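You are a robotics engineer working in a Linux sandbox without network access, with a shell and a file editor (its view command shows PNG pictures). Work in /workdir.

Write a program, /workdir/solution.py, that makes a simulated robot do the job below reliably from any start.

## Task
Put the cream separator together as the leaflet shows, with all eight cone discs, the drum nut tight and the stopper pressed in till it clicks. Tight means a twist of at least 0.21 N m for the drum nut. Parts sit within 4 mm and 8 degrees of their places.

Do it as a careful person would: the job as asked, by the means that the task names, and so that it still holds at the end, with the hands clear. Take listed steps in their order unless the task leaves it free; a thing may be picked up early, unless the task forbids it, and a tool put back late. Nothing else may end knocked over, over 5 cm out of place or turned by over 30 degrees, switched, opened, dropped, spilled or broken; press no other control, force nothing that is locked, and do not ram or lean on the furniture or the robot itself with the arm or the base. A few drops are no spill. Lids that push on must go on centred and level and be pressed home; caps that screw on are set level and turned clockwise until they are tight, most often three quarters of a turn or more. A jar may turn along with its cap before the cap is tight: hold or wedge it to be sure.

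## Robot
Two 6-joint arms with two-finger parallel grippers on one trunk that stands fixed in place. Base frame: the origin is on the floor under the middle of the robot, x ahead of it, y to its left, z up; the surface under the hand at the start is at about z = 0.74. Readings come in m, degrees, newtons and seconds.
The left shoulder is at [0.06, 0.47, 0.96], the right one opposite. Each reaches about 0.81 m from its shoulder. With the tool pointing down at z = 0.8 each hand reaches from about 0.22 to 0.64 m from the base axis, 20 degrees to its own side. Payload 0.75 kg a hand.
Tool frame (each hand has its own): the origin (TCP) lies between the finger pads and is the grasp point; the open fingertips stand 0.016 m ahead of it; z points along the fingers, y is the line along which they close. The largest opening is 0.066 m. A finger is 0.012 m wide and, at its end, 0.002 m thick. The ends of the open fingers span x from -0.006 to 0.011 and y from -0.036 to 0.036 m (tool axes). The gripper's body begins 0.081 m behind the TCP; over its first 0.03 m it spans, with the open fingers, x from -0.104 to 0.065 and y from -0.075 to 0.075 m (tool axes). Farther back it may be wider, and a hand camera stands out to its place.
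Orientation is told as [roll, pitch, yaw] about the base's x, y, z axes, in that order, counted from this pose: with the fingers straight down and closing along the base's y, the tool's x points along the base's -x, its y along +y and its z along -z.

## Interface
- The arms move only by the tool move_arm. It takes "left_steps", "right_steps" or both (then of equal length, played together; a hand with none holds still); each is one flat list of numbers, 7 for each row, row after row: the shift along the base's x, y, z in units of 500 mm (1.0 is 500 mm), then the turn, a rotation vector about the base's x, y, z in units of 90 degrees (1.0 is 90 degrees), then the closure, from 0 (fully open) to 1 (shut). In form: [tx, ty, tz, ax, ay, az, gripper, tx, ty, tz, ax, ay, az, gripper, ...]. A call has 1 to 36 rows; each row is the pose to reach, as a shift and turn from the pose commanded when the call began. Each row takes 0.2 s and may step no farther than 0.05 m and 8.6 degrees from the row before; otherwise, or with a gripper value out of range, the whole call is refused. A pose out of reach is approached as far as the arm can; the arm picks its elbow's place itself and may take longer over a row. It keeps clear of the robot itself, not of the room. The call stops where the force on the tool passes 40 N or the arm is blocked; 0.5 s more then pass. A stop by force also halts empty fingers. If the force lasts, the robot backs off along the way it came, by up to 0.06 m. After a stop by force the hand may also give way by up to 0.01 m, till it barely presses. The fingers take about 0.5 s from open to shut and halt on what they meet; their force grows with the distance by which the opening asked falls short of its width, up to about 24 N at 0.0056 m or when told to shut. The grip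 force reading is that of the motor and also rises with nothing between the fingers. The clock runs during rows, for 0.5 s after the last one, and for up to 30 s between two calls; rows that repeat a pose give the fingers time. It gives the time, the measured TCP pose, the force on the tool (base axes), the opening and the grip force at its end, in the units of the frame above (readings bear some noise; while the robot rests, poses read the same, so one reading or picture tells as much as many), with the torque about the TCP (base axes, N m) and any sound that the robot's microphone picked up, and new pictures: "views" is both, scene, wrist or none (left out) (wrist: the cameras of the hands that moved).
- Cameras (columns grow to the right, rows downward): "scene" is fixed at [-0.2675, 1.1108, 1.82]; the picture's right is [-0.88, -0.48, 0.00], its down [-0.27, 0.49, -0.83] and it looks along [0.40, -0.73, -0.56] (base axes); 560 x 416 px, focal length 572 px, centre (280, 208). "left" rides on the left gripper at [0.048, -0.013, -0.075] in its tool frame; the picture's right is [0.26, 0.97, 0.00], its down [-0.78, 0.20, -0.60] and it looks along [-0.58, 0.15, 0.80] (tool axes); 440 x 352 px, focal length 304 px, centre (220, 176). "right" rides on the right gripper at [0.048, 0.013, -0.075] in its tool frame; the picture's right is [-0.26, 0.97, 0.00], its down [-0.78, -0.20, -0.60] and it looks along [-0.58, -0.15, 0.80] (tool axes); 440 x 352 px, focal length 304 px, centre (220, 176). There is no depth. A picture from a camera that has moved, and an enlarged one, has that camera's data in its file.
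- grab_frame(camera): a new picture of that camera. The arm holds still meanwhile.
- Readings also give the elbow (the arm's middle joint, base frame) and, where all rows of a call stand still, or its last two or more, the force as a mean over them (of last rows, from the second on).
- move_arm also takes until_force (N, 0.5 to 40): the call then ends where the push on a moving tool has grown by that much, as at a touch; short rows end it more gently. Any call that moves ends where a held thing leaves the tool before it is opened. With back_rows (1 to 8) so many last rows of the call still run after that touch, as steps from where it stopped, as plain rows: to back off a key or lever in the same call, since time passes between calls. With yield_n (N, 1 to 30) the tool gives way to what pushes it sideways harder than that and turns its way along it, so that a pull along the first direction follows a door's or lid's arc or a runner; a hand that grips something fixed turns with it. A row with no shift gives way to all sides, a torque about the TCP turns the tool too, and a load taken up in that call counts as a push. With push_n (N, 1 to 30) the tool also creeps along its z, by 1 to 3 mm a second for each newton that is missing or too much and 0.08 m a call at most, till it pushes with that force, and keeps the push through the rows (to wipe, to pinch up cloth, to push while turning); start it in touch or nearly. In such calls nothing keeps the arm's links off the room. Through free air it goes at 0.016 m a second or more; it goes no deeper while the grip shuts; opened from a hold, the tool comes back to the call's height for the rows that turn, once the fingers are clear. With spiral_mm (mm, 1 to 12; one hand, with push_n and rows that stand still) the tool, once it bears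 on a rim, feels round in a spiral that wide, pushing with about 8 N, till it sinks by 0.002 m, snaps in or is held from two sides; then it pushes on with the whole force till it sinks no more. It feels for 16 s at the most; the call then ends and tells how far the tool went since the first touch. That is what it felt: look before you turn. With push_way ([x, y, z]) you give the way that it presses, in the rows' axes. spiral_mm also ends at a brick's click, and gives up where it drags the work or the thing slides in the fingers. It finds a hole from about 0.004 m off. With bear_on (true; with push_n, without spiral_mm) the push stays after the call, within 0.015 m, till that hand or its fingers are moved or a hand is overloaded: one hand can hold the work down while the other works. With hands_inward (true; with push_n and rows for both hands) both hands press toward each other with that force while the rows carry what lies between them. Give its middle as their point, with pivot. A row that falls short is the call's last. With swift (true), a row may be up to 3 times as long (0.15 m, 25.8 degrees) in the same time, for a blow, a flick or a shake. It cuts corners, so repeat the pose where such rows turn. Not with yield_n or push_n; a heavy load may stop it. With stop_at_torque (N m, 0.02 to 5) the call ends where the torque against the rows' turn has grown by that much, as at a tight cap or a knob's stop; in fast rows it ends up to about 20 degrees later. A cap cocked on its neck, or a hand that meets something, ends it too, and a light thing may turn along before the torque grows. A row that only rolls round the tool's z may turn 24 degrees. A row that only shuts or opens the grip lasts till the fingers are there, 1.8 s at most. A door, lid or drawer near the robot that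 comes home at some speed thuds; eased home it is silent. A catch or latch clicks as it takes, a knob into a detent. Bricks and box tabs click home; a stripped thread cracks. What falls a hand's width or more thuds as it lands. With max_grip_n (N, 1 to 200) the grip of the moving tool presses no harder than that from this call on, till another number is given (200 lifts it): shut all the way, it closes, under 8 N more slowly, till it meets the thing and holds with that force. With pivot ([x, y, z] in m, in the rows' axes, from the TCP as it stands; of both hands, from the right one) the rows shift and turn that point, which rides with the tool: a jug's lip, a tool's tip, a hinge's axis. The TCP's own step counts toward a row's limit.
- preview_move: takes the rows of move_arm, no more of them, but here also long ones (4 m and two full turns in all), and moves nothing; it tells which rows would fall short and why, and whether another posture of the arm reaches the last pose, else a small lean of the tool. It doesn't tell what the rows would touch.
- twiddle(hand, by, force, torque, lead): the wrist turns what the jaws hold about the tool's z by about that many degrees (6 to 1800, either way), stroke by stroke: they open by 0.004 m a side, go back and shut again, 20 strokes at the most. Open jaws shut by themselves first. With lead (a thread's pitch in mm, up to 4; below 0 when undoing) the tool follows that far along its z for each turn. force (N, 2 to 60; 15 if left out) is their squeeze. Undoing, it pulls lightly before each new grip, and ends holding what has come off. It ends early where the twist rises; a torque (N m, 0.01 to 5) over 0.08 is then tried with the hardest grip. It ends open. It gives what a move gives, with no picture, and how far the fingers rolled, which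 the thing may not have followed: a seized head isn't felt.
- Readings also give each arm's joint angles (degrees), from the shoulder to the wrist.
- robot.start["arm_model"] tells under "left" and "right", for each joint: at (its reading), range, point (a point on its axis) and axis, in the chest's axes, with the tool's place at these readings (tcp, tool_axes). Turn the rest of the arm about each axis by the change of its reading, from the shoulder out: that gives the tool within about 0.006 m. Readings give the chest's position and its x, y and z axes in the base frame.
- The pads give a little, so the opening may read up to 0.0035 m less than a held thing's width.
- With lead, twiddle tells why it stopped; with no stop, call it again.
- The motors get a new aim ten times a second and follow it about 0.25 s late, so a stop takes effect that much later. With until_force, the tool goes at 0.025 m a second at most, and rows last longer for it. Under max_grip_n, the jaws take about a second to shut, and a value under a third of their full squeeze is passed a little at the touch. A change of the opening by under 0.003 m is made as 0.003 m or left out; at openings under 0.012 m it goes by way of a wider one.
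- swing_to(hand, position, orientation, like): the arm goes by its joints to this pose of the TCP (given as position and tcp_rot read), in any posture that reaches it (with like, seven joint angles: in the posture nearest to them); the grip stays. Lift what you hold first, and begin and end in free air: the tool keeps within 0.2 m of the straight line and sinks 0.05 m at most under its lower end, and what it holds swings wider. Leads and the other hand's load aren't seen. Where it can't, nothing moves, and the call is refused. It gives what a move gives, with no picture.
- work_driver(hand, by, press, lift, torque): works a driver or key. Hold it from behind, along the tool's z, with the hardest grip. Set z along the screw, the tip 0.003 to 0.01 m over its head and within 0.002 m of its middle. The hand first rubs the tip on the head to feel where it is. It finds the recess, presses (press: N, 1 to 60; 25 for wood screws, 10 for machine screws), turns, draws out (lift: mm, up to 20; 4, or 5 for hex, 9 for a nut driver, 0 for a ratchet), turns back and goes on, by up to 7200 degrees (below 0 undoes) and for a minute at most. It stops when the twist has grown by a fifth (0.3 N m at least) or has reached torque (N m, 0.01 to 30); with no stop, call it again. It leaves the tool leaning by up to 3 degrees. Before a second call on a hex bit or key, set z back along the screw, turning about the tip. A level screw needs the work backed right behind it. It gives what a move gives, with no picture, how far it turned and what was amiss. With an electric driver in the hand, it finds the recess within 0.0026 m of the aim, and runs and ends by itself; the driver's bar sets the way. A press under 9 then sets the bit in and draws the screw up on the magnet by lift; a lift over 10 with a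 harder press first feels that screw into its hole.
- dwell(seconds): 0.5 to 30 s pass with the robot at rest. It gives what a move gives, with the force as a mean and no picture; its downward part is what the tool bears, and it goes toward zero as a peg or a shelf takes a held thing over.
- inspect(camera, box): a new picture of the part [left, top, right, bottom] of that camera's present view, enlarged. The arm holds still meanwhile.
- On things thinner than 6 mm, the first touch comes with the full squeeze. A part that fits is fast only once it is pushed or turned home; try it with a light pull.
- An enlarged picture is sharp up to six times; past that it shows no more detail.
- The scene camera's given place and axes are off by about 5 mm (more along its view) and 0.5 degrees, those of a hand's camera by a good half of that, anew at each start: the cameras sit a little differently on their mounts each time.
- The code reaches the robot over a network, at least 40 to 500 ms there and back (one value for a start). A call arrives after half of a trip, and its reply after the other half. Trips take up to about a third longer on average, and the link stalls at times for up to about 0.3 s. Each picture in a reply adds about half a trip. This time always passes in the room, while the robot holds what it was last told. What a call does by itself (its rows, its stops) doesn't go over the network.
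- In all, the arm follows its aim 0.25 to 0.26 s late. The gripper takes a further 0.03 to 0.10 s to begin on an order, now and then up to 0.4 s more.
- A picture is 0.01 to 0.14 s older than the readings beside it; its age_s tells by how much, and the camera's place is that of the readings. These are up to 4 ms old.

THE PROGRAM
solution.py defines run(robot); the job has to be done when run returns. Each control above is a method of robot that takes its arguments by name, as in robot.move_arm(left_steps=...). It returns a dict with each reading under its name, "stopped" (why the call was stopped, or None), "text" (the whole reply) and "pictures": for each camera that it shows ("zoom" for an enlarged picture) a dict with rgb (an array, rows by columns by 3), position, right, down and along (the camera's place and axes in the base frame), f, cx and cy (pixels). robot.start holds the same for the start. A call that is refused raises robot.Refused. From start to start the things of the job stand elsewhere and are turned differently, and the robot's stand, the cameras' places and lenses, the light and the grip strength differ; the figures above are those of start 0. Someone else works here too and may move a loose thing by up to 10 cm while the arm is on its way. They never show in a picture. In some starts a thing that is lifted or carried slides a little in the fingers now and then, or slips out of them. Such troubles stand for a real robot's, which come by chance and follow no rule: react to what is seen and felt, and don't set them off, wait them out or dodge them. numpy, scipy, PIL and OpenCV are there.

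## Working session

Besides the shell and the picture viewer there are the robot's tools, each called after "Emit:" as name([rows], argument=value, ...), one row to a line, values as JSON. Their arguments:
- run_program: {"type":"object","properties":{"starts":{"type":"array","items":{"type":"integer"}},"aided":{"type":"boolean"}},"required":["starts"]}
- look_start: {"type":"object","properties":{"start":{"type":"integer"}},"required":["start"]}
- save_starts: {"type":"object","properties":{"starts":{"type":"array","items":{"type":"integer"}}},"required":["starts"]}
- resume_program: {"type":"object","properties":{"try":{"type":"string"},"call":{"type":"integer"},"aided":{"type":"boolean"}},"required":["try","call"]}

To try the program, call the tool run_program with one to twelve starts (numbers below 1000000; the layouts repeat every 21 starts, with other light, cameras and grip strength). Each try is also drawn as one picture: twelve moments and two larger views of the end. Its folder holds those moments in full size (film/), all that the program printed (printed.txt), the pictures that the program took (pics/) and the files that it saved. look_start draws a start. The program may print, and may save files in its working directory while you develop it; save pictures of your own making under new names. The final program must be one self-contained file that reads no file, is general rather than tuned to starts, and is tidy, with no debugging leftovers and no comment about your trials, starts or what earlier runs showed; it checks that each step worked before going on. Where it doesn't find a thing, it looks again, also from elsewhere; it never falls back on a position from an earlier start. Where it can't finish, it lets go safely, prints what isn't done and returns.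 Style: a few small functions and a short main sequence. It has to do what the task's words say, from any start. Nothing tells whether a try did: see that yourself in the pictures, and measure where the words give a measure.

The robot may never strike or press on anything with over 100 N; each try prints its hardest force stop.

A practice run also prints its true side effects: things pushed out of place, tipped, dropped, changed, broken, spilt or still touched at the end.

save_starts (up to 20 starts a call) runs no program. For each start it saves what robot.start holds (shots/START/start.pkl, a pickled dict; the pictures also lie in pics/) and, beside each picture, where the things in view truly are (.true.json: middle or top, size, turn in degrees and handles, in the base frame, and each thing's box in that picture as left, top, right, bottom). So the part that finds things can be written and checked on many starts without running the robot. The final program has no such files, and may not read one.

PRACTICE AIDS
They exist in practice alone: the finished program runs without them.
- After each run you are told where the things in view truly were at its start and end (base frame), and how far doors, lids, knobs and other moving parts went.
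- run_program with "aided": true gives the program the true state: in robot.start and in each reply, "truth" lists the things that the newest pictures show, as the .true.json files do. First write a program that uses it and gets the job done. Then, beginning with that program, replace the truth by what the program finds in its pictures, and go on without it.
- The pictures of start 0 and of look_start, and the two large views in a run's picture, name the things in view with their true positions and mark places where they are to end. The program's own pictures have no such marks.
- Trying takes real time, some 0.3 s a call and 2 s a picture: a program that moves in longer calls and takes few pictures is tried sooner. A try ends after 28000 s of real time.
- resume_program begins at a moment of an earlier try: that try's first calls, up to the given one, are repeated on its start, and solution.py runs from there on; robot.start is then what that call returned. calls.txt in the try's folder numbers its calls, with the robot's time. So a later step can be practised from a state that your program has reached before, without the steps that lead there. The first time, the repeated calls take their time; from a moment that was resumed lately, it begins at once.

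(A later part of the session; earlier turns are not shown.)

```bash
cd /workdir; cat src/g_bench.py src/h_plan.py
```

```text
# ---------------------------------------------------------------- the bench

SURVEY = {"right": [(70, 0.24, -15), (44, 0.24, -15), (18, 0.24, -15), (-8, 0.24, -15), (-34, 0.24, -15),
                    (-28, 0.5, 0), (-6, 0.5, 0), (16, 0.5, 0), (38, 0.5, 0), (60, 0.5, 0),
                    (45, 0.57, 30, 150), (20, 0.57, 30, 150), (-5, 0.57, 30, 150)],
          "left": [(-15, 0.24, -15), (-42, 0.24, -15), (-70, 0.24, -15), (-70, 0.5, 0), (-50, 0.5, 0), (-30, 0.5, 0),
                   (-10, 0.5, 0), (-25, 0.55, 30, -150), (-50, 0.55, 30, -150)]}
BOARD = 12 * MM
PARKED = {"right": (-30, 0.25, 0), "left": (20, 0.25, 0)}
LOOSE = ["bowl", "skim milk spout", "cream spout", "float chamber", "drum base", "drum hood", "sealing ring",
         "disc carrier", "necked disc", *["cone disc"] * 8, "float", "stopper", "drum nut"]


def posture(arm, waist, radius, tilt, roll=0):
    """Joint readings with the tool well over the table, at a radius from the shoulder."""
    position = arm.shoulder + radius * heading(waist * DEG) + 0.07 * Z
    return solve(frame(position, pointing(waist * DEG, tilt * DEG)), arm.shoulder) + [0, 0, 0, 0, 0, roll * DEG]


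class Bench:
    """The two arms and what they know of the table."""

    def __init__(self, robot):
        self.belief = Filter()
        self.right, self.left = self.arms = [Arm(robot, name, self.belief) for name in ("right", "left")]
        self.things, self.stack = [], []

    def named(self, name):
        return [thing for thing in self.things if thing.name == name and thing not in self.stack]

    def points(self, without=None):
        """All that the arms keep clear of; the tower is given a wide berth."""
        skins = [thing.skin() for thing in self.things if thing is not without and not thing.holder]
        return np.vstack([PLATFORM, *skins, *(apply(part.pose(), part.kind.berth) for part in self.stack)])

    def go(self, arm, goal):
        """Takes an arm to these joint readings, with the other one out of its way."""
        other = self.left if arm is self.right else self.right
        parked = posture(other, *PARKED[other.name])
        for mover, joints in ((other, parked), (arm, goal)):
            if mover is arm or np.abs(mover.joints - joints).max() > 15 * DEG:
                load = [solid(apply(thing.local(), thing.kind.skin[::3])) for thing in self.things
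                        if thing.holder is mover]
                travel(mover, joints, self.points(), load)

    def park(self):
        """Opens the hands and takes them away from the work."""
        for arm in self.arms:
            with contextlib.suppress(Trouble):
                arm.grip(FULL_GAP)
                self.go(arm, posture(arm, *PARKED[arm.name]))

    def picture(self, arm):
        arm.stay(views="wrist")
        return View(arm, arm.reply["pictures"][arm.name])

    def measure(self, view, thing, least=0.4):
        """Fits a thing in a view and learns from the fit if it is a good one."""
        fit = Fit(view, thing, self.things)
        if fit.good(least):
            fit.accept()
        return fit

    def look(self, arm, thing, shift, spin):
        """Takes a picture, brings all in it up to date, and tells whether a thing is there.

        It may have moved by shift (mm) and spin (degrees), and is sought further off before it is given up.
        """
        view = self.picture(arm)
        for other in self.things:
            if other is not thing and other.kind.rims and not other.holder and view.faces(other):
                fit = self.measure(view, other, 0.5)
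                other.missed = fit.support < 0.12 if fit.size > 250 and other.kind.paint else other.missed
        shift, spin, thing.missed = np.array(shift), np.array(spin), False
        thing.doubt(0.3 * shift, 0.3 * spin)
        fit, factor = seek(view, thing, self.things, shift, spin), 1
        if not fit.good(0.5):
            further = seek(view, thing, self.things, 3.5 * shift, 3.5 * spin)
            fit, factor = (further, 3.5) if further.clarity() > 1.2 * fit.clarity() else (fit, 1)
        thing.doubt(0.4 * factor * shift, 0.4 * factor * spin)
        fit = Fit(view, thing, self.things, guess=fit)
        if fit.good(0.3):
            fit.accept()
        return fit.good(0.3)

    def calibrate(self, arm, views):
        """Finds how the camera sits on the hand from where it shows the fingers."""
        still = np.median([view.rgb for view in views], axis=0).astype(np.uint8)
        view = View(arm, dict(arm.reply["pictures"][arm.name], rgb=still))
        view.fingers = []
        for side in (1, -1, 1, -1):
            finger = Thing("finger", np.eye(4), self.belief)
            finger.holder, finger.rods = arm, finger_rods(arm.gap, side)
            self.measure(view, finger)

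    def tour(self, arm, aside=0):
        views, points = [], self.points()
        for waist, *rest in SURVEY[arm.name]:
            joints = posture(arm, waist - aside * arm.side, *rest)
            if clearance(arm, joints, FULL_GAP, points) < 22 * MM:
                continue
            self.go(arm, joints)
            views.append(self.picture(arm))
        return views

    def survey(self):
        """Finds all parts; for one that is not in the pictures it goes round again, a little to the side."""
        views = []
        for arm in self.arms:
            views += self.tour(arm)
            self.calibrate(arm, [view for view in views if view.arm is arm])
        for name in ["housing"] + LOOSE:
            thing = Thing(name, np.eye(4), self.belief)
            if not self.find(thing, views):
                views += [view for arm in self.arms for view in self.tour(arm, 10)]
                if not self.find(thing, views):
                    raise Trouble(f"the {name} was not found")
        self.stack = self.named("housing")

    def viewpoints(self, arm, point, distance):
        """Clear postures that show a point from about so far, each unlike the ones before it."""
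        points, options = self.points(), []
        for tilt, azimuth, factor in itertools.product(TILTS[2:-2], AZIMUTHS[::2], (0.8, 1, 1.3, 1.7)):
            rotation = pointing(azimuth, tilt)
            sight = rotation @ unit(np.array([-0.4, -0.08 * arm.side, 0.9]))
            pose = frame(point - factor * distance * sight - rotation @ arm.lens[:3, 3], rotation)
            joints = solve(pose, arm.shoulder) - arm.belief.mean[arm.zero]
            cost = abs(factor - 1) + 3 * (sight[2] + 0.85) ** 2 + 0.3 * np.abs(joints - arm.joints).sum()
            options.append((cost + strain(joints), sight, joints))
        sights = []
        for cost, sight, joints in sorted(options, key=lambda option: option[0]):
            if cost < np.inf and all(sight @ other < np.cos(22 * DEG) for other in sights):
                if clearance(arm, joints, FULL_GAP, points) > 22 * MM:
                    sights.append(sight)
                    yield joints

    def nearest_arm(self, point):
        return min(self.arms, key=lambda arm: np.linalg.norm(point - arm.shoulder))

    def inspect(self, thing, shift=(2.5, 2.5, 4), spin=(6, 6, 3)):
        """Looks at a thing from nearby, and tells whether it is about where it should be."""
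        arm = self.nearest_arm(thing.place())
        for joints in itertools.islice(self.viewpoints(arm, thing.middle(), 0.2), 3):
            self.go(arm, joints)
            if self.look(arm, thing, shift, spin):
                return True
        return False

    def search(self, thing):
        """Looks for a thing that is not where it was: round about first, then all over the table."""
        point, views = np.append(thing.place()[:2], TABLE), []
        near = self.nearest_arm(point)
        for joints in itertools.islice(self.viewpoints(near, point, 0.3), 4):
            self.go(near, joints)
            views.append(self.picture(near))
        for arm, aside in ((None, 0), *itertools.product(self.arms, (0, 10))):
            views += self.tour(arm, aside) if arm else []
            if self.find(thing, views, tumbled=True):
                lean = thing.lean()
                if self.inspect(thing, (3, 3, 3), (2, 2, 3)) and abs(thing.lean() - lean) < 9 * DEG:
                    return
        raise Trouble(f"the {thing.name} was not found")

    def guesses(self, thing, views, level, count=8):
        """Distinct free poses in which the views may show a thing, the likeliest first; with no level it is lying."""
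        found, chosen, kind = [], [], thing.kind
        taken = [(other.place()[:2], other.kind.radius) for other in self.things if other.kind.paint]
        for view in views:
            for score, pose in sprawls(view, thing.name) if level is None else peaks(view, kind, TABLE + level):
                thing.base = pose
                if (all(np.hypot(*(thing.middle()[:2] - at)) > radius + kind.radius - 10 * MM for at, radius in taken)
                        and view.shows(apply(pose, circle(*kind.profile[kind.rims[0]], 12)), self.things).any()):
                    found.append((score * (0.3 + view.painted(thing, ())), pose, view))
        for _, pose, view in sorted(found, key=lambda guess: -guess[0]):
            if len(chosen) < count and all(strides(pose, other, 15 * MM, 15 * DEG) > 1 for other, _ in chosen):
                chosen.append((pose, view))
        return chosen

    def stand_under(self, thing):
        """The stand that a thing is on, by its level: a known one or a new one."""
        if not thing.kind.stand or abs(thing.level() - thing.kind.rest) > 4 * MM or thing.lean() > 45 * DEG:
            return None
        stand = Thing(thing.kind.stand, frame([*thing.place()[:2], TABLE]), Filter())
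        return next((other for other in self.named(stand.name) if np.linalg.norm(other.place() - stand.place()) < 0.02), stand)

    def likeness(self, thing, pose, view, views, askew):
        """How well all views bear out that a thing has the pose in which one of them seems to show it, and that pose.

        If it may lie askew, its lean is taken from that view.
        """
        thing.suppose(pose, (4, 4, 0.5 + 3 * askew), (0.2 + 4 * askew, 0.2 + 4 * askew, 5))
        if askew:
            thing.base = pose = seek(view, thing, self.things, (4, 4, 4), (15, 15, 3)).end()
        others = [*self.things, self.stand_under(thing)]
        fits = [Fit(other, thing, others) for other in views if other.faces(thing)]
        support = sum(fit.support * fit.size for fit in fits) / (sum(fit.size for fit in fits) + 30)
        return support * (0.5 + 0.5 * view.painted(thing, self.things)) - 0.1 * askew, pose

    def find(self, thing, views, tumbled=False):
        """Searches the views for a thing, which may have tumbled, and adds it to what is known if it is there."""
        self.things = [other for other in self.things if other is not thing]
        thing.suppose(np.eye(4), (0, 0, 0))
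        thing.rods = []
        levels = {thing.kind.rest, 0, BOARD, None if thing.kind.tall else 0} if tumbled else {thing.kind.rest}
        rated = [(*self.likeness(thing, pose, view, views, askew), view, askew)
                 for level in levels for pose, view in self.guesses(thing, views, level) for askew in {False, tumbled}]
        likeness, pose, first, askew = max(rated, key=lambda guess: guess[0], default=(0, None, None, None))
        if likeness < 0.3:
            return False
        thing.suppose(pose, (20, 20, 0.5 + 5 * askew), (0.2 + 6 * askew, 0.2 + 6 * askew, 5))
        thing.stand = self.stand_under(thing)
        new = [thing] + [thing.stand] * (thing.stand not in [None, *self.things])
        self.things += new
        views = [view for view in views if view.faces(thing) and view is not first]
        self.measure(first, thing)
        self.measure_all(views, thing)
        for stand in new[1:]:
            stand.belief, stand.slots = self.belief, self.belief.add(np.zeros(6))
            stand.suppose(frame([*thing.place()[:2], TABLE]), (1.5, 1.5, 0.5))
        for part in new:
            if part.kind.rods:
                self.orient(part, [first, *views])
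        return True

    def measure_all(self, views, thing):
        """Learns from several views of a thing, the clearest first."""
        clarity = {view: Fit(view, thing, self.things).clarity() for view in views}
        while clarity:
            fit = Fit(max(clarity, key=clarity.get), thing, self.things)
            clarity[fit.view] = fit.clarity()
            if clarity[fit.view] == max(clarity.values()) and clarity.pop(fit.view) > 0.15 and fit.good():
                fit.accept()

    def orient(self, thing, views):
        """Finds how a thing with straight edges or a pipe is turned."""
        def merit(yaw):
            thing.base, total = stance @ frame(rotation=turn(yaw * Z)), 0
            for view in views:
                points, steps = view.outline(thing, (), functools.partial(rod_edges, thing.kind.rods))
                if len(points):
                    pixels, normals, lengths = view.normals(points, steps, view.camera())
                    total += lengths @ (view.agreement(pixels[:, None] + NEARBY, normals).max(axis=1) - 0.3)
            return total

        stance, thing.rods = thing.stance(), thing.kind.rods
        thing.suppose(stance, (0, 0, 0))
        yaw = max(np.arange(0, 360, 3) * DEG, key=merit)
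        thing.suppose(stance @ frame(rotation=turn(yaw * Z)), (1, 1, 0.3), (0.2, 0.2, 3))
        self.measure_all(views, thing)


# ---------------------------------------------------------------- planning a move

@dataclass
class Place:
    """Where a part is to go: onto the axis of another. Heights are those of the part's foot over the table."""
    anchor: Thing
    seat: float
    top: float = 0          # of what it has to clear on the way there
    entry: float = 0        # where the close fit begins
    release: float = 0      # where it is let go, if the fingers do not follow it to its seat
    yaw: float = None       # of its pipe
    twist: float = 0        # by how much the hand has to turn it there
    slant: float = 0        # by how much it is tipped to go in with one edge first
    fasten: object = None   # what makes it fast

    def at(self, level):
        pose = self.anchor.pose()
        return pose[:3, 3] + pose[:3, 2] * (TABLE + level - pose[2, 3])

    def aside(self, thing):
        return np.linalg.norm(thing.place() - self.at(thing.level()))

    def has(self, thing):
        """Whether a thing is at this place, if not yet in it."""
        return self.aside(thing) < 15 * MM and self.seat - 5 * MM < thing.level() < max(self.top, self.seat) + 15 * MM

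    def seats(self, thing):
        turned = 0 if self.yaw is None else abs(wrap(thing.yaw() - self.yaw))
        return self.aside(thing) < 3.5 * MM and abs(thing.highest() - self.seat) < 4.5 * MM and turned < 5 * DEG


@dataclass
class Hold:
    """How an arm takes a part to a place."""
    cost: float
    tilt: float
    side: int
    taking: float
    putting: float
    arm: Arm
    place: Place


HOVER, GAP = 22 * MM, 14 * MM
RELAY, EASY, HARD = 2, 5, 7


def headroom(kind):
    """How far over its grip the hand has its fingertips well clear of a part."""
    return kind.height - kind.grip[1] + kind.grip[2] + HOVER


def mark(point):
    return Thing("mark", frame([*point[:2], TABLE]), Filter())


def place_on(stand, kind):
    return Place(stand, kind.rest, stand.kind.height, stand.kind.height - 16 * MM * (stand.name == "peg"))


def taking_costs(bench, thing, stance=None):
    """For each arm, the costs of the holds on a thing where it is."""
    stance, points = thing.stance() if stance is None else stance, bench.points(without=thing)
    return {arm: hold_costs(arm, thing.kind, stance, headroom(thing.kind), opening(thing.kind), points)
            for arm in bench.arms}


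def putting_costs(bench, thing, place):
    """For each arm, the costs of the holds on a thing at a place."""
    kind, low, points = thing.kind, place.release or place.seat, bench.points(without=thing)
    lift, gap = max(place.top + HOVER - low, headroom(kind)), min(kind.grip[3] + 8 * MM, FULL_GAP)
    costs = {arm: hold_costs(arm, kind, frame(place.at(low)), lift, gap, points, place.slant) for arm in bench.arms}
    for cost in costs.values() if place.fasten else ():
        cost[[foot_unseen(kind, tilt) for tilt in TILTS]] = np.inf
    return {arm: np.max([np.roll(cost, shift, axis=2) for shift in range(round(place.twist / AZIMUTHS[1]) + 1)], axis=0)
            for arm, cost in costs.items()}


def cheapest(holds):
    return min(holds, key=lambda hold: hold.cost, default=Hold(np.inf, *[None] * 6))


def either_arm(taking, putting, place, pipe=None, turned=None):
    turned = turned if pipe is None else place.yaw - pipe
    return cheapest(Hold(*best_hold(taking[arm], putting[arm], turned, pipe), arm, place) for arm in taking)


def room_at(points, spot):
    """How near the points come to a spot, as seen from above."""
    return np.linalg.norm(points[:, :2] - spot[:2], axis=1).min()


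def room_along(points, start, end):
    return min(room_at(points, spot) for spot in np.linspace(start, end, 7)[1:])


def resting_places(bench, thing, count=4):
    """Free places to put a thing down: within the best reach of the right arm and, from the left side, of both arms."""
    def for_right(point):
        return abs(np.hypot(*(point - bench.right.shoulder)[:2]) - 0.42)

    def for_both(point):
        return max(np.hypot(*(point - arm.shoulder)[:2]) for arm in bench.arms)

    if thing.kind.stand and not thing.kind.slender:
        taken = [other.stand for other in bench.things if other is not thing]
        free = [(0, place_on(stand, thing.kind)) for stand in bench.named(thing.kind.stand) if stand not in taken]
    else:
        points, width = bench.points(without=thing)[::3], np.hypot(*thing.kind.skin[:, :2].T).max()
        gaps = [(room_at(points, spot) - width, spot)
                for spot in grid(np.arange(0.28, 0.57, 0.02), np.arange(-0.75, 0.35, 0.02), TABLE)]
        free = [(min(gap, 0.09), Place(mark(spot), 0)) for gap, spot in gaps if gap > 0.04]
    places = []
    for awkward in (for_right, for_both)[:1 + int(thing.place()[1] > bench.stack[0].place()[1])]:
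        wanted = len(places) + count
        for _, place in sorted(free, key=lambda option: awkward(option[1].at(0)) - 2 * option[0]):
            if len(places) < wanted and all(np.linalg.norm(place.at(0) - other.at(0)) > 0.05 for other in places):
                places.append(place)
    return places


def lying_place(bench, thing, hold):
    """A pose for the held stopper to lie in and be easily taken up again, and the hold's tilt once it has swivelled into it."""
    def cost(arm, lying, tilt):
        joints = arm.joints_for(on_lying(lying, kind, tilt))
        return strain(joints) + crowding(*room(arm, joints, opening(kind), points))

    kind, points, options = thing.kind, bench.points(), []
    for place, yaw in itertools.product(resting_places(bench, thing), AZIMUTHS):
        lying = frame(place.at(0), turn(yaw * Z)) @ kind.fallen()
        again = sum(min(cost(bench.right, lying, tilt * DEG), HARD) for tilt in (-48, 38, 50))
        for tilt in np.clip(hold.tilt + np.array([56, -56]) * DEG, -90 * DEG, 90 * DEG):
            options.append((cost(hold.arm, lying, tilt) + again, lying, tilt))
    least, lying, tilt = min(options, key=lambda option: option[0], default=(np.inf, None, None))
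    if least == np.inf:
        raise Trouble(f"there is no room to lay the {thing.name} down")
    return lying, tilt


def relay(bench, later, thing, place):
    """The best hold for putting a thing down where it can be taken on to its place when the bench is as it is later."""
    pipe, holds = None if place.yaw is None else thing.yaw(), []
    taking, putting = taking_costs(bench, thing), putting_costs(later, thing, place)
    if thing.kind.slender:
        hold = either_arm(taking, taking, Place(mark(thing.place()), 0))
        return dataclasses.replace(hold, cost=hold.cost + RELAY + HARD)
    for stop in resting_places(bench, thing):
        resting, retaking = putting_costs(bench, thing, stop), taking_costs(later, thing, frame(stop.at(stop.seat)))
        for stop.yaw in [None] if pipe is None else AZIMUTHS:
            holds.append(either_arm(taking, resting, dataclasses.replace(stop), pipe))
            holds[-1].cost += RELAY + either_arm(retaking, putting, place, stop.yaw).cost
    return cheapest(holds)


def plan(bench, thing, place):
    """The best hold for taking a thing to its place or, if there is no easy one, to a place on the way there."""
    pipe, turned = None if place.yaw is None else thing.yaw(), 0 if place.has(thing) else None
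    direct = either_arm(taking_costs(bench, thing), putting_costs(bench, thing, place), place, pipe, turned)
    return direct if direct.cost < RELAY + 0.5 else cheapest([direct, relay(bench, bench, thing, place)])


def longest_stroke(bench, thing, place):
    """The hold with which an arm can turn a thing in its place furthest clockwise, and that angle."""
    strokes = []
    for arm, costs in putting_costs(bench, thing, dataclasses.replace(place, twist=0)).items():
        for (i, tilt), (k, azimuth) in itertools.product(enumerate(TILTS), enumerate(AZIMUTHS)):
            worst = np.maximum.accumulate(costs[i, 0, (k - np.arange(18)) % len(AZIMUTHS)])[3:]
            total = worst + 3 * abs(tilt) + 6 / AZIMUTHS[3:18]
            strokes.append((Hold(total.min(), tilt, 1, azimuth, azimuth, arm, place), AZIMUTHS[3 + total.argmin()]))
    return min(strokes, key=lambda stroke: stroke[0].cost)


def free_pushes(points, thing, radius):
    """Where a rod begins, the direction and the length of each push for which the table has room."""
    for direction, length in itertools.product(map(heading, AZIMUTHS), np.array([25, 40, 55]) * MM):
        centre, way = thing.place(), length * direction
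        start = centre - (radius + GAP) * direction
        if ((centre + way)[0] < max(centre[0], 0.68) and room_along(points, centre, centre + way) > thing.kind.radius + 3 * MM
                and room_along(points, start - 0.2 * way, start + way) > 10 * MM):
            yield start, direction, length


def handy_spots(points, benches, thing):
    """Free spots at which a thing can be taken on one of these benches, the nearest first."""
    for shift in sorted(grid(*[np.arange(-0.14, 0.15, 0.02)] * 2, 0), key=np.linalg.norm)[1:]:
        spot = thing.place() + shift
        if spot[0] < max(thing.place()[0], 0.68) and room_at(points, spot) > thing.kind.radius + 3 * MM:
            if any(costs.min() < EASY for bench in benches for costs in taking_costs(bench, thing, frame(spot)).values()):
                yield spot


def plan_push(bench, later, thing, rod):
    """The best hold on the stopper for pushing a thing towards a spot where it can be taken, and the way of that push."""
    def remainder(goal):
        return min((np.linalg.norm(spot - goal) + 50 * MM * (room_along(points, goal, spot) < thing.kind.radius)
                    for spot in spots), default=np.inf) / MM

    widening, rise = np.diff(thing.kind.profile, axis=0).T
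    radius, level = thing.kind.profile[np.argmax(rise * (widening == 0))]
    points, taking, best = bench.points(without=thing), taking_costs(bench, rod), (cheapest([]), None)
    spots = list(itertools.islice(handy_spots(points, {bench, later}, thing), 12))
    rated = [(remainder(thing.place() + length * direction), start, direction, length)
             for start, direction, length in free_pushes(points, thing, radius)]
    for (cost, start, direction, length), slant in itertools.product(sorted(rated, key=lambda push: push[0]), AZIMUTHS[:4]):
        if cost + 3 * slant < min(best[0].cost - 4, remainder(thing.place())):
            back, way = slant * (thing.kind.height - level) * direction, (length + GAP - 6 * MM) * direction
            places = [Place(mark(point), level + 6 * MM, thing.kind.height, slant=slant) for point in (start - back, start + way)]
            first, last = (putting_costs(bench, rod, place) for place in places)
            swing = np.abs(np.cos(AZIMUTHS - bearing(direction)))
            hold = either_arm(taking, {arm: np.maximum(first[arm], last[arm]) + swing for arm in first}, places[0])
            hold.cost += cost + 3 * slant
            best = min(best, (hold, way + back), key=lambda option: option[0].cost)
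    return best
```

```bash
cd /workdir; cat src/i_work.py src/j_job.py
```

```text
# ---------------------------------------------------------------- handling

STAGE, TIGHT = 12 * MM, 0.27
PECKS = [0 * X] * 2 + [radius * MM * heading(2.4 * i) for i, radius in enumerate(np.linspace(1, 3, 10))]


def grasp(thing, hold, shift=0 * Z, turned=0.0):
    """The tool's pose for taking a thing, or shifted from there and turned clockwise round it."""
    pose = thing.stance() @ hand_on(thing.kind, hold.tilt, hold.side, hold.taking - turned)
    return nudged(pose, shift + digging(pose, opening(thing.kind)) * Z)


def line_up(bench, thing, hold):
    """The line along which the hand comes and goes.

    It is upright or, where that is crowded, runs along the fingers, which may also come a little more from the side.
    """
    def cost(way, swerve):
        stops = [arm.joints_for(grasp(thing, hold, part * headroom(kind) * way, swerve)) for part in (0, 0.5, 1)]
        return sum(strain(joints) + crowding(*room(arm, joints, opening(kind), points)) for joints in stops)

    arm, kind, points = hold.arm, thing.kind, bench.points(without=thing)
    if thing.stand or hold.place.has(thing):
        return Z
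    along = Z - np.tan(np.clip(hold.tilt, -60 * DEG, 60 * DEG)) * heading(hold.taking)
    way, swerve = min(itertools.product((Z, along), (0, 4 * DEG, -4 * DEG)),
                      key=lambda option: cost(*option) + 4 * (option[0] is along) + 4 * bool(option[1]))
    hold.taking -= swerve
    return way


def confirm(bench, thing, arm, shift):
    if not bench.look(arm, thing, shift, (0.5, 0.5, 3)):
        raise Trouble(f"the {thing.name} is not where it was")


def close_on(bench, thing, hold):
    """Brings the open fingers, which are about a thing, to their exact place and shuts them."""
    arm, width = hold.arm, thing.kind.grip[3]
    confirm(bench, thing, arm, (2, 2, 0.5))
    pose = grasp(thing, hold)
    arm.settle(pose, (PAD, 0, TIP), 1 * MM, 0.8 * MM)
    arm.grip(0)
    if abs(arm.gap - width + 1.2 * MM) > min(3 * MM, 0.45 * width):
        raise Trouble(f"the fingers missed the {thing.name}")
    off, wobble = inverse(pose) @ arm.tool(), np.minimum(thing.kind.wobble, 1)
    squared = pose @ frame(off[:3, 3] * [1, 0, 1], turn(turn_between(np.eye(3), off) * (wobble == 1)))
    thing.suppose(inverse(squared) @ thing.pose(), (0.7, 0.5, 0.7), wobble, arm)


def take(bench, thing, hold):
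    """Grips a thing."""
    arm, kind, way = hold.arm, thing.kind, line_up(bench, thing, hold)
    arm.grip(FULL_GAP)
    bench.go(arm, arm.joints_for(grasp(thing, hold, headroom(kind) * way)))
    arm.retreat = way
    confirm(bench, thing, arm, (4, 4, 0.5))
    arm.closure = 1 - opening(kind) / FULL_GAP
    for height in (headroom(kind) - HOVER + 5 * MM, 0):
        arm.straight(grasp(thing, hold, height * way), step=8 * MM)
        arm.settle(grasp(thing, hold, height * way), (PAD, 0, TIP), 1 * MM, 2 * MM)
    close_on(bench, thing, hold)


def measure_held(bench, thing, hold):
    if hold.arm.gap < 0.4 * thing.kind.grip[3]:
        raise Trouble(f"the {thing.name} has slipped out")
    if not foot_unseen(thing.kind, hold.tilt):
        bench.look(hold.arm, thing, (1.5, 0.6, 2.5), thing.kind.wobble)


def tool_for(thing, hold, level, offset=0 * X):
    """The tool's pose that has the held thing upright over its place, with the foot at this level."""
    local = thing.local()
    rotation = hand_on(thing.kind, hold.tilt, hold.side, hold.putting)[:3, :3]
    rotation = turn(np.cross(rotation @ local[:3, 2], Z)) @ rotation
    if hold.place.yaw is not None:
        rotation = turn((hold.place.yaw - bearing(rotation @ local[:3, 0])) * Z) @ rotation
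    rotation = turn(hold.place.slant * heading(hold.putting - np.pi / 2)) @ rotation
    return frame(hold.place.at(level) + offset - rotation @ local[:3, 3], rotation)


def twist(thing, hold, angle, level, **options):
    """Turns the held thing clockwise about its axis, aiming its foot at a level."""
    path, rows = [], max(round(abs(angle) / (6 * DEG)), 1)
    for _ in range(rows):
        hold.putting -= angle / rows
        path.append(hold.arm.joints_for(tool_for(thing, hold, level)))
    hold.arm.play(path, touching=True, **options)


def descend(thing, hold, goal, offset=0 * X, press=0.0):
    """Lets a held thing down to a level in short stages, or till it catches."""
    arm = hold.arm
    while thing.level() > goal + 2 * MM:
        arm.settle(tool_for(thing, hold, thing.level(), offset), thing.local()[:3, 3], upward=3 * MM, tries=2)
        level = thing.level()
        aim = max(level - STAGE, goal - press)
        arm.straight(tool_for(thing, hold, aim, offset), step=4 * MM)
        if level - thing.level() < 0.3 * (level - aim):
            return


def bring(bench, thing, hold):
    """Lifts a gripped thing and carries it to just over where its close fit begins."""
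    arm, place = hold.arm, hold.place
    if place.has(thing):
        arm.straight(tool_for(thing, hold, thing.highest() + 1 * MM + thing.kind.radius * place.slant), step=3 * MM)
        return
    around = [other.level() + other.kind.height for other in bench.things
              if other is not thing and np.linalg.norm((other.place() - thing.place())[:2]) < 0.03]
    arm.rise(arm.tool()[2, 3] + max([thing.level(), *around]) - thing.level() + HOVER)
    thing.stand = None
    measure_held(bench, thing, hold)
    bench.go(arm, arm.joints_for(tool_for(thing, hold, place.top + HOVER)))
    measure_held(bench, thing, hold)
    arm.straight(tool_for(thing, hold, place.top + 7 * MM + 0.5 * thing.kind.radius * place.slant), step=6 * MM)
    descend(thing, hold, max(place.entry, place.seat) + 6 * MM)


def lower(bench, thing, hold):
    """Lets a held thing down into its place. Where it catches, it is lifted a little and tried again just beside."""
    arm, place = hold.arm, hold.place
    goal, mouth, level = place.release or place.seat, max(place.entry, place.seat), thing.level()
    level = max(level - 2 * MM, mouth + 4 * MM) if level > mouth - 2 * MM else level
    for offset in PECKS:
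        measure_held(bench, thing, hold)
        arm.settle(tool_for(thing, hold, level, offset), thing.local()[:3, 3], 0.5 * MM, 2 * MM, tries=6)
        slack = arm.slack.copy()
        descend(thing, hold, goal, offset, (1 if place.release else 4) * MM)
        if place.twist and not place.fasten:
            find_key(thing, hold)
        arm.ease()
        measure_held(bench, thing, hold)
        if thing.highest() < goal + 4.5 * MM:
            return
        level, arm.slack = thing.highest() + 4 * MM, slack
        for touching in (True, False, False):
            if thing.highest() < level - 1.5 * MM:
                arm.straight(tool_for(thing, hold, level + 2 * MM, offset), step=4 * MM, touching=touching)
    raise Trouble(f"the {thing.name} does not go into its place")


def feel(thing, hold, offset):
    """Lets the stopper, which swivels in the fingers under a push, down into the tube or only lightly onto its rim."""
    arm, goal, levels = hold.arm, hold.place.release, [np.inf, thing.level()]
    for aim in np.arange(levels[1] - 6 * MM, goal - 10 * MM, -3 * MM):
        arm.straight(tool_for(thing, hold, aim, offset), step=3 * MM, touching=True)
        levels.append(thing.level())
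        if levels[-1] < goal + 2 * MM or levels[-3] - levels[-1] < 1.5 * MM:
            return


def insert(bench, thing, hold):
    """Lets the stopper into the bowl's tube. It is measured beside the tube, with whose rims its shiny foot would blend."""
    arm, place, offsets = hold.arm, hold.place, iter(PECKS)
    while thing.level() > place.release + 4.5 * MM:
        offset = next(offsets, None)
        if offset is None:
            raise Trouble("the stopper does not go into the bowl")
        arm.straight(tool_for(thing, hold, place.entry + 15 * MM), step=4 * MM, touching=True)
        arm.straight(tool_for(thing, hold, place.entry + 35 * MM, -35 * MM * heading(hold.putting)))
        measure_held(bench, thing, hold)
        arm.straight(tool_for(thing, hold, place.entry + 18 * MM, offset), step=6 * MM)
        bench.look(arm, thing, (0.2, 0.2, 0.2), (0.2, 0.2, 0.2))
        descend(thing, hold, place.entry + 5 * MM, offset)
        arm.settle(tool_for(thing, hold, place.entry + 4 * MM, offset), thing.local()[:3, 3], 0.5 * MM, 2 * MM, tries=6)
        feel(thing, hold, offset)


def nest(bench, thing, hold):
    """Dips the ring's low edge into the drum base and brings it close to the wall, so that the rest can follow."""
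    arm, place, uphill = hold.arm, hold.place, heading(hold.putting)
    for shift, level in ((3, place.entry + 3 * MM), (2, place.release), (-1, place.release)):
        measure_held(bench, thing, hold)
        pose = tool_for(thing, hold, level, shift * MM * uphill)
        if shift > 0:
            arm.straight(pose, step=3 * MM)
        arm.settle(pose, thing.local()[:3, 3], 0.5 * MM, 1 * MM)


def tuck(bench, thing, place):
    """Wipes the ring's high side off the wall of the drum base, inwards with the shut fingertips."""
    arm, kind, high = bench.right, thing.kind, bearing(-thing.pose()[:3, 2])
    stance = frame(place.at(place.release - 3 * MM))
    costs = hold_costs(arm, kind, stance, HOVER, 0, bench.points(without=thing))
    costs += 20 * wrap(AZIMUTHS + np.array([[90], [-90]]) * DEG - high) ** 2
    i, j, k = np.unravel_index(costs.argmin(), costs.shape)
    hand, outward = hand_on(kind, TILTS[i], (1, -1)[j], AZIMUTHS[k]), heading(AZIMUTHS[k] + (90, -90)[j] * DEG)
    bench.go(arm, arm.joints_for(nudged(stance @ hand, 25 * MM * Z)))
    bench.look(arm, thing, (1, 1, 1), (2, 2, 1))
    arm.grip(0)
    for shift, height in ((6.5, 7), (6.5, 0), (-1, 0), (-1, 25)):
        pose = frame(place.at(place.release + (height - 3) * MM) + shift * MM * outward) @ hand
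        arm.straight(pose, step=3 * MM, touching=not height)
        if height == 7:
            arm.settle(pose, (PAD, 0, TIP))
    arm.grip(FULL_GAP)
    expect(thing, place)
    if not bench.inspect(thing):
        bench.search(thing)


def find_key(thing, hold):
    """Turns the drum base on the square spindle till it drops."""
    start, seat = hold.putting, hold.place.seat
    while thing.level() > seat + 4 * MM and start - hold.putting < hold.place.twist:
        twist(thing, hold, 16 * DEG, seat)
    if thing.level() > seat + 4 * MM:
        twist(thing, hold, hold.putting - start, hold.place.top + 4 * MM)
    elif hold.putting != start:
        twist(thing, hold, -8 * DEG, seat - 5 * MM)


def regrip(bench, thing, hold):
    """Opens the fingers on the nut, turns them back to where a stroke begins and grips it anew."""
    arm, level = hold.arm, thing.level()
    turned = (hold.taking - bearing(arm.tool()[:3, 1]) + 100 * DEG) % (2 * np.pi) - 10 * DEG
    hold.putting = hold.taking - turned
    arm.straight(tool_for(thing, hold, level + 0.5 * MM), touching=True)
    thing.suppose(frame(thing.place()), (0.5, 0.5, 0.5))
    arm.grip(opening(thing.kind))
    parts = easing(abs(turned) / (7 * DEG))
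    arm.play([arm.joints_for(grasp(thing, hold, 2 * MM * Z, (1 - part) * turned)) for part in parts])
    arm.settle(grasp(thing, hold, 0.5 * MM * Z), (PAD, 0, TIP), 1.5 * MM, 1.5 * MM, tries=2)
    close_on(bench, thing, hold)
    hold.putting = hold.taking


def tighten(bench, thing, hold):
    """Starts the nut on its thread and screws it down, till it stops the hand twice or the fingers long only slip on it."""
    place, stops, slipped = hold.place, 0, 0
    twist(thing, hold, place.twist, thing.level() - 3 * MM, stop_at_torque=TIGHT)
    let_go(hold.arm, thing, thing.level() + thing.kind.height)
    thing.suppose(frame(thing.place()), (1, 1, 1))
    best, stroke = longest_stroke(bench, thing, place)
    vars(hold).update(vars(best))
    take(bench, thing, hold)
    for _ in range(int(4500 * DEG / stroke)):
        level = thing.level()
        twist(thing, hold, stroke, max(level - 2 * MM, place.seat - 1 * MM), stop_at_torque=TIGHT)
        stops += bool(hold.arm.reply["stopped"]) and level < place.seat + 2.5 * MM
        slipped += stroke * (level < place.seat + 1 * MM)
        if stops == 2 or slipped > 1100 * DEG:
            return
        regrip(bench, thing, hold)
    raise Trouble("the drum nut does not get tight")


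def press(bench, thing, hold):
    """Pushes the stopper down till it clicks: in the fingers or, if they slip on it, with their tips on its knob."""
    arm, top = hold.arm, thing.kind.height * Z
    pose = tool_for(thing, hold, hold.place.seat)
    if arm.bear_down(pose, thing.local()[:3, 3]):
        return
    let_go(arm, thing, hold.place.seat + thing.kind.height - 10 * MM)
    expect(thing, hold.place)
    if bench.look(arm, thing, (1, 1, 1), (5, 5, 1)) and thing.lean() < 5 * DEG:
        tip = np.array([PAD + 4 * MM * np.sign(hold.tilt), 0, TIP])
        pose[:3, 3] += apply(thing.pose(), top) - apply(pose, tip)
        arm.grip(8 * MM)
        arm.straight(nudged(pose, 3 * MM * Z), step=4 * MM)
        arm.settle(nudged(pose, 3 * MM * Z), tip)
        if arm.bear_down(pose, tip):
            return
    raise Trouble("the stopper does not click")


def let_go(arm, thing, level):
    """Opens the fingers a little and lifts them to a level before they open fully."""
    arm.ease()
    if arm.closure == 1:
        arm.grip(min(arm.gap + 10 * MM, FULL_GAP))
    thing.suppose(thing.pose(), (0.5, 0.5, 0.5), (0.3, 0.3, 2))
    arm.rise(TABLE + level + 35 * MM)
    arm.grip(FULL_GAP)


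def lay_down(bench, thing, hold):
    """Lays the held stopper on the table: slanted onto its foot, and then over, so that it swivels in the fingers."""
    arm = hold.arm
    arm.ease()
    arm.rise(arm.tool()[2, 3] + 2 * HOVER)
    lying, tilt = lying_place(bench, thing, hold)
    end, along = on_lying(lying, thing.kind, tilt), thing.kind.grip[1] * lying[:3, 2]
    arc = [nudged(end, turn(-part * abs(tilt - hold.tilt) * lying[:3, 1]) @ along - along) for part in 1 - easing(14)]
    bench.go(arm, arm.joints_for(nudged(arc[0], HOVER * Z)))
    arm.straight(arc[0], step=5 * MM)
    arm.play([arm.joints_for(pose) for pose in arc])
    arm.settle(end, pinch(thing.kind), 3 * MM)
    let_go(arm, thing, 2 * thing.kind.radius)
    thing.suppose(lying, (3, 3, 0.5))


def put(bench, thing, hold):
    """Carries a gripped thing to its place, sets it in and lets go. The stopper is laid down if it is not to be pressed in."""
    place = hold.place
    if thing.kind.slender and not place.fasten:
        return lay_down(bench, thing, hold)
    bring(bench, thing, hold)
    (nest if place.slant else insert if thing.kind.slender else lower)(bench, thing, hold)
    if place.fasten:
        place.fasten(bench, thing, hold)
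    let_go(hold.arm, thing, max(place.top, place.seat + thing.kind.height))
    expect(thing, place)


def expect(thing, place):
    thing.suppose(frame(place.at(place.seat), turn(thing.yaw() * Z)), (0.5, 0.5, 0.5), (0.3, 0.3, 2))
    thing.stand = place.anchor if place.anchor.name == thing.kind.stand else None


def way_back(thing, hold):
    """The hold that returns a thing to where it is now."""
    place = place_on(thing.stand, thing.kind) if thing.stand else Place(mark(thing.place()), thing.level(), thing.level())
    return dataclasses.replace(hold, place=place, putting=hold.taking)


def break_off(bench, thing, hold, back):
    """Frees the hand after a mishap, setting down what it still holds, and guesses where that leaves the thing."""
    arm = hold.arm
    if thing.holder and arm.gap > 0.4 * thing.kind.grip[3] and (thing.kind.slender or not hold.place.has(thing)):
        with contextlib.suppress(Trouble):
            return put(bench, thing, back)
    let_go(arm, thing, max(arm.tool()[2, 3] - TABLE + 20 * MM, thing.level() + thing.kind.height))
    below = [place for place in (hold.place, back.place) if place.aside(thing) < 30 * MM]
    expect(thing, [*below, Place(mark(thing.place()), 0)][0])


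def move(bench, thing, hold, work=None):
    """Takes a thing to the hold's place, or works with it and puts it back, and tells whether that went as planned.

    Either way the hands are empty afterwards, and the thing has been seen where it then is.
    """
    back, done = way_back(thing, hold), False
    try:
        take(bench, thing, hold)
        if work:
            bring(bench, thing, hold)
            work()
        put(bench, thing, back if work else hold)
        done = True
    except Trouble as trouble:
        print(trouble)
        break_off(bench, thing, hold, back)
    seat = thing.level()
    if (not bench.inspect(thing) or (thing.level() < seat - 2.3 * MM and not done)
            or (thing.stand and thing.lean() > 7 * DEG)):
        bench.search(thing)
    return done


def push(bench, later, thing):
    """Pushes a thing that no hand can get at along the table, with the stopper as a rod."""
    def stroke():
        arm, level = hold.arm, hold.place.seat
        arm.settle(tool_for(rod, hold, level), rod.local()[:3, 3], upward=1 * MM)
        arm.straight(tool_for(rod, hold, level, way), step=3 * MM)
        thing.suppose(nudged(thing.pose(), way - (GAP - 6 * MM) * unit(way)), (3, 3, 0.5))
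        arm.straight(tool_for(rod, hold, level, way - 6 * MM * unit(way)), step=3 * MM)
        arm.straight(tool_for(rod, hold, hold.place.top + HOVER, way - 6 * MM * unit(way)))

    rod = bench.named("stopper")[0]
    if rod is thing:
        return False
    hold, way = plan_push(bench, later, thing, rod)
    if hold.cost == np.inf:
        return False
    move(bench, rod, hold, stroke)
    if not bench.inspect(thing, (6, 6, 0.5), (0.3, 0.3, 10)):
        bench.search(thing)
    return True


# ---------------------------------------------------------------- the job

@dataclass
class Step:
    """A step of the leaflet, in mm over the table and degrees from the crank's side; the fields are those of a place."""
    name: str
    onto: str
    entry: float
    seat: float
    release: float = 0
    yaw: float = None
    twist: float = 0
    slant: float = 0
    fasten: object = None

    def part(self, bench):
        return min(bench.named(self.name), key=lambda part: np.linalg.norm(part.place() - bench.right.shoulder))

    def place(self, bench):
        anchor = next(part for part in bench.stack if part.name == self.onto)
        top = max(part.level() + part.kind.height for part in bench.stack)
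        yaw = None if self.yaw is None else bench.stack[0].yaw() + self.yaw * DEG
        return Place(anchor, self.seat * MM, top, self.entry * MM, self.release * MM, yaw, self.twist * DEG,
                     self.slant * DEG, self.fasten)


DRUM = [Step("drum base", "housing", 122, 110.3, twist=108),
        Step("sealing ring", "drum base", 143, 118, 133.5, slant=20),
        Step("disc carrier", "drum base", 192, 118),
        *[Step("cone disc", "drum base", 163, 122 + 4 * i, max(138, 128 + 4 * i)) for i in range(8)],
        Step("necked disc", "drum base", 163, 154),
        Step("drum hood", "drum base", 135, 122),
        Step("drum nut", "drum base", 206, 197.5, 203, twist=72, fasten=tighten)]
COVERS = [Step("skim milk spout", "housing", 125, 114, yaw=125),
          Step("cream spout", "skim milk spout", 194, 186, yaw=-125),
          Step("float chamber", "cream spout", 219, 211.7),
          Step("float", "float chamber", 236, 224, 236),
          Step("bowl", "float chamber", 253, 246.3),
          Step("stopper", "bowl", 275, 259, 263.5, fasten=press)]


def foreseen(bench, steps):
    """The bench as it will be after these steps."""
    later = copy.copy(bench)
    for step in steps:
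        part, place = step.part(later), step.place(later)
        seated = Thing(step.name, frame(place.at(place.seat), turn((place.yaw or 0) * Z)), Filter())
        later.things, later.stack = [seated, *(thing for thing in later.things if thing is not part)], [*later.stack, seated]
    return later


def make_way(bench, steps, bearable):
    """Moves those parts to better places that would be hard to bring once the stack has grown."""
    for index, step in enumerate(steps):
        thing = step.part(bench)
        for _ in range(0 if thing.kind.stand else 6):
            later = foreseen(bench, steps[:index])
            waiting = plan(later, thing, step.place(later)).cost
            if waiting < bearable:
                break
            hold = relay(bench, later, thing, step.place(later))
            if hold.cost < min(waiting, 2 * HARD):
                move(bench, thing, hold)
            elif waiting < 2 * HARD or not push(bench, later, thing):
                break


def assemble(bench, step):
    """Puts a part in its place, and goes on till it is seen to sit there."""
    for thing in [thing for thing in bench.things if thing.missed and thing not in bench.stack]:
        if not bench.inspect(thing):
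            bench.search(thing)
    thing, place, fast = step.part(bench), step.place(bench), not step.fasten
    for _ in range(8):
        hold = plan(bench, thing, place)
        if place.slant and place.has(thing) and thing.level() < place.release - 5 * MM:
            with contextlib.suppress(Trouble):
                tuck(bench, thing, place)
        elif hold.cost < np.inf:
            fast |= move(bench, thing, hold) and hold.place is place
        elif not place.has(thing) and not push(bench, bench, thing):
            break
        if fast and (place.seats(thing) or place.has(thing) and hold.cost == np.inf):
            bench.stack.append(thing)
            return
    raise Trouble(f"the {thing.name} is not in its place")


def run(robot):
    bench = Bench(robot)
    try:
        bench.survey()
        make_way(bench, DRUM + COVERS, 2 * HARD - 3)
        for step in DRUM:
            assemble(bench, step)
        make_way(bench, COVERS, EASY)
        for step in COVERS:
            assemble(bench, step)
    except Trouble as trouble:
        print("Not finished:", trouble)
    bench.park()
```

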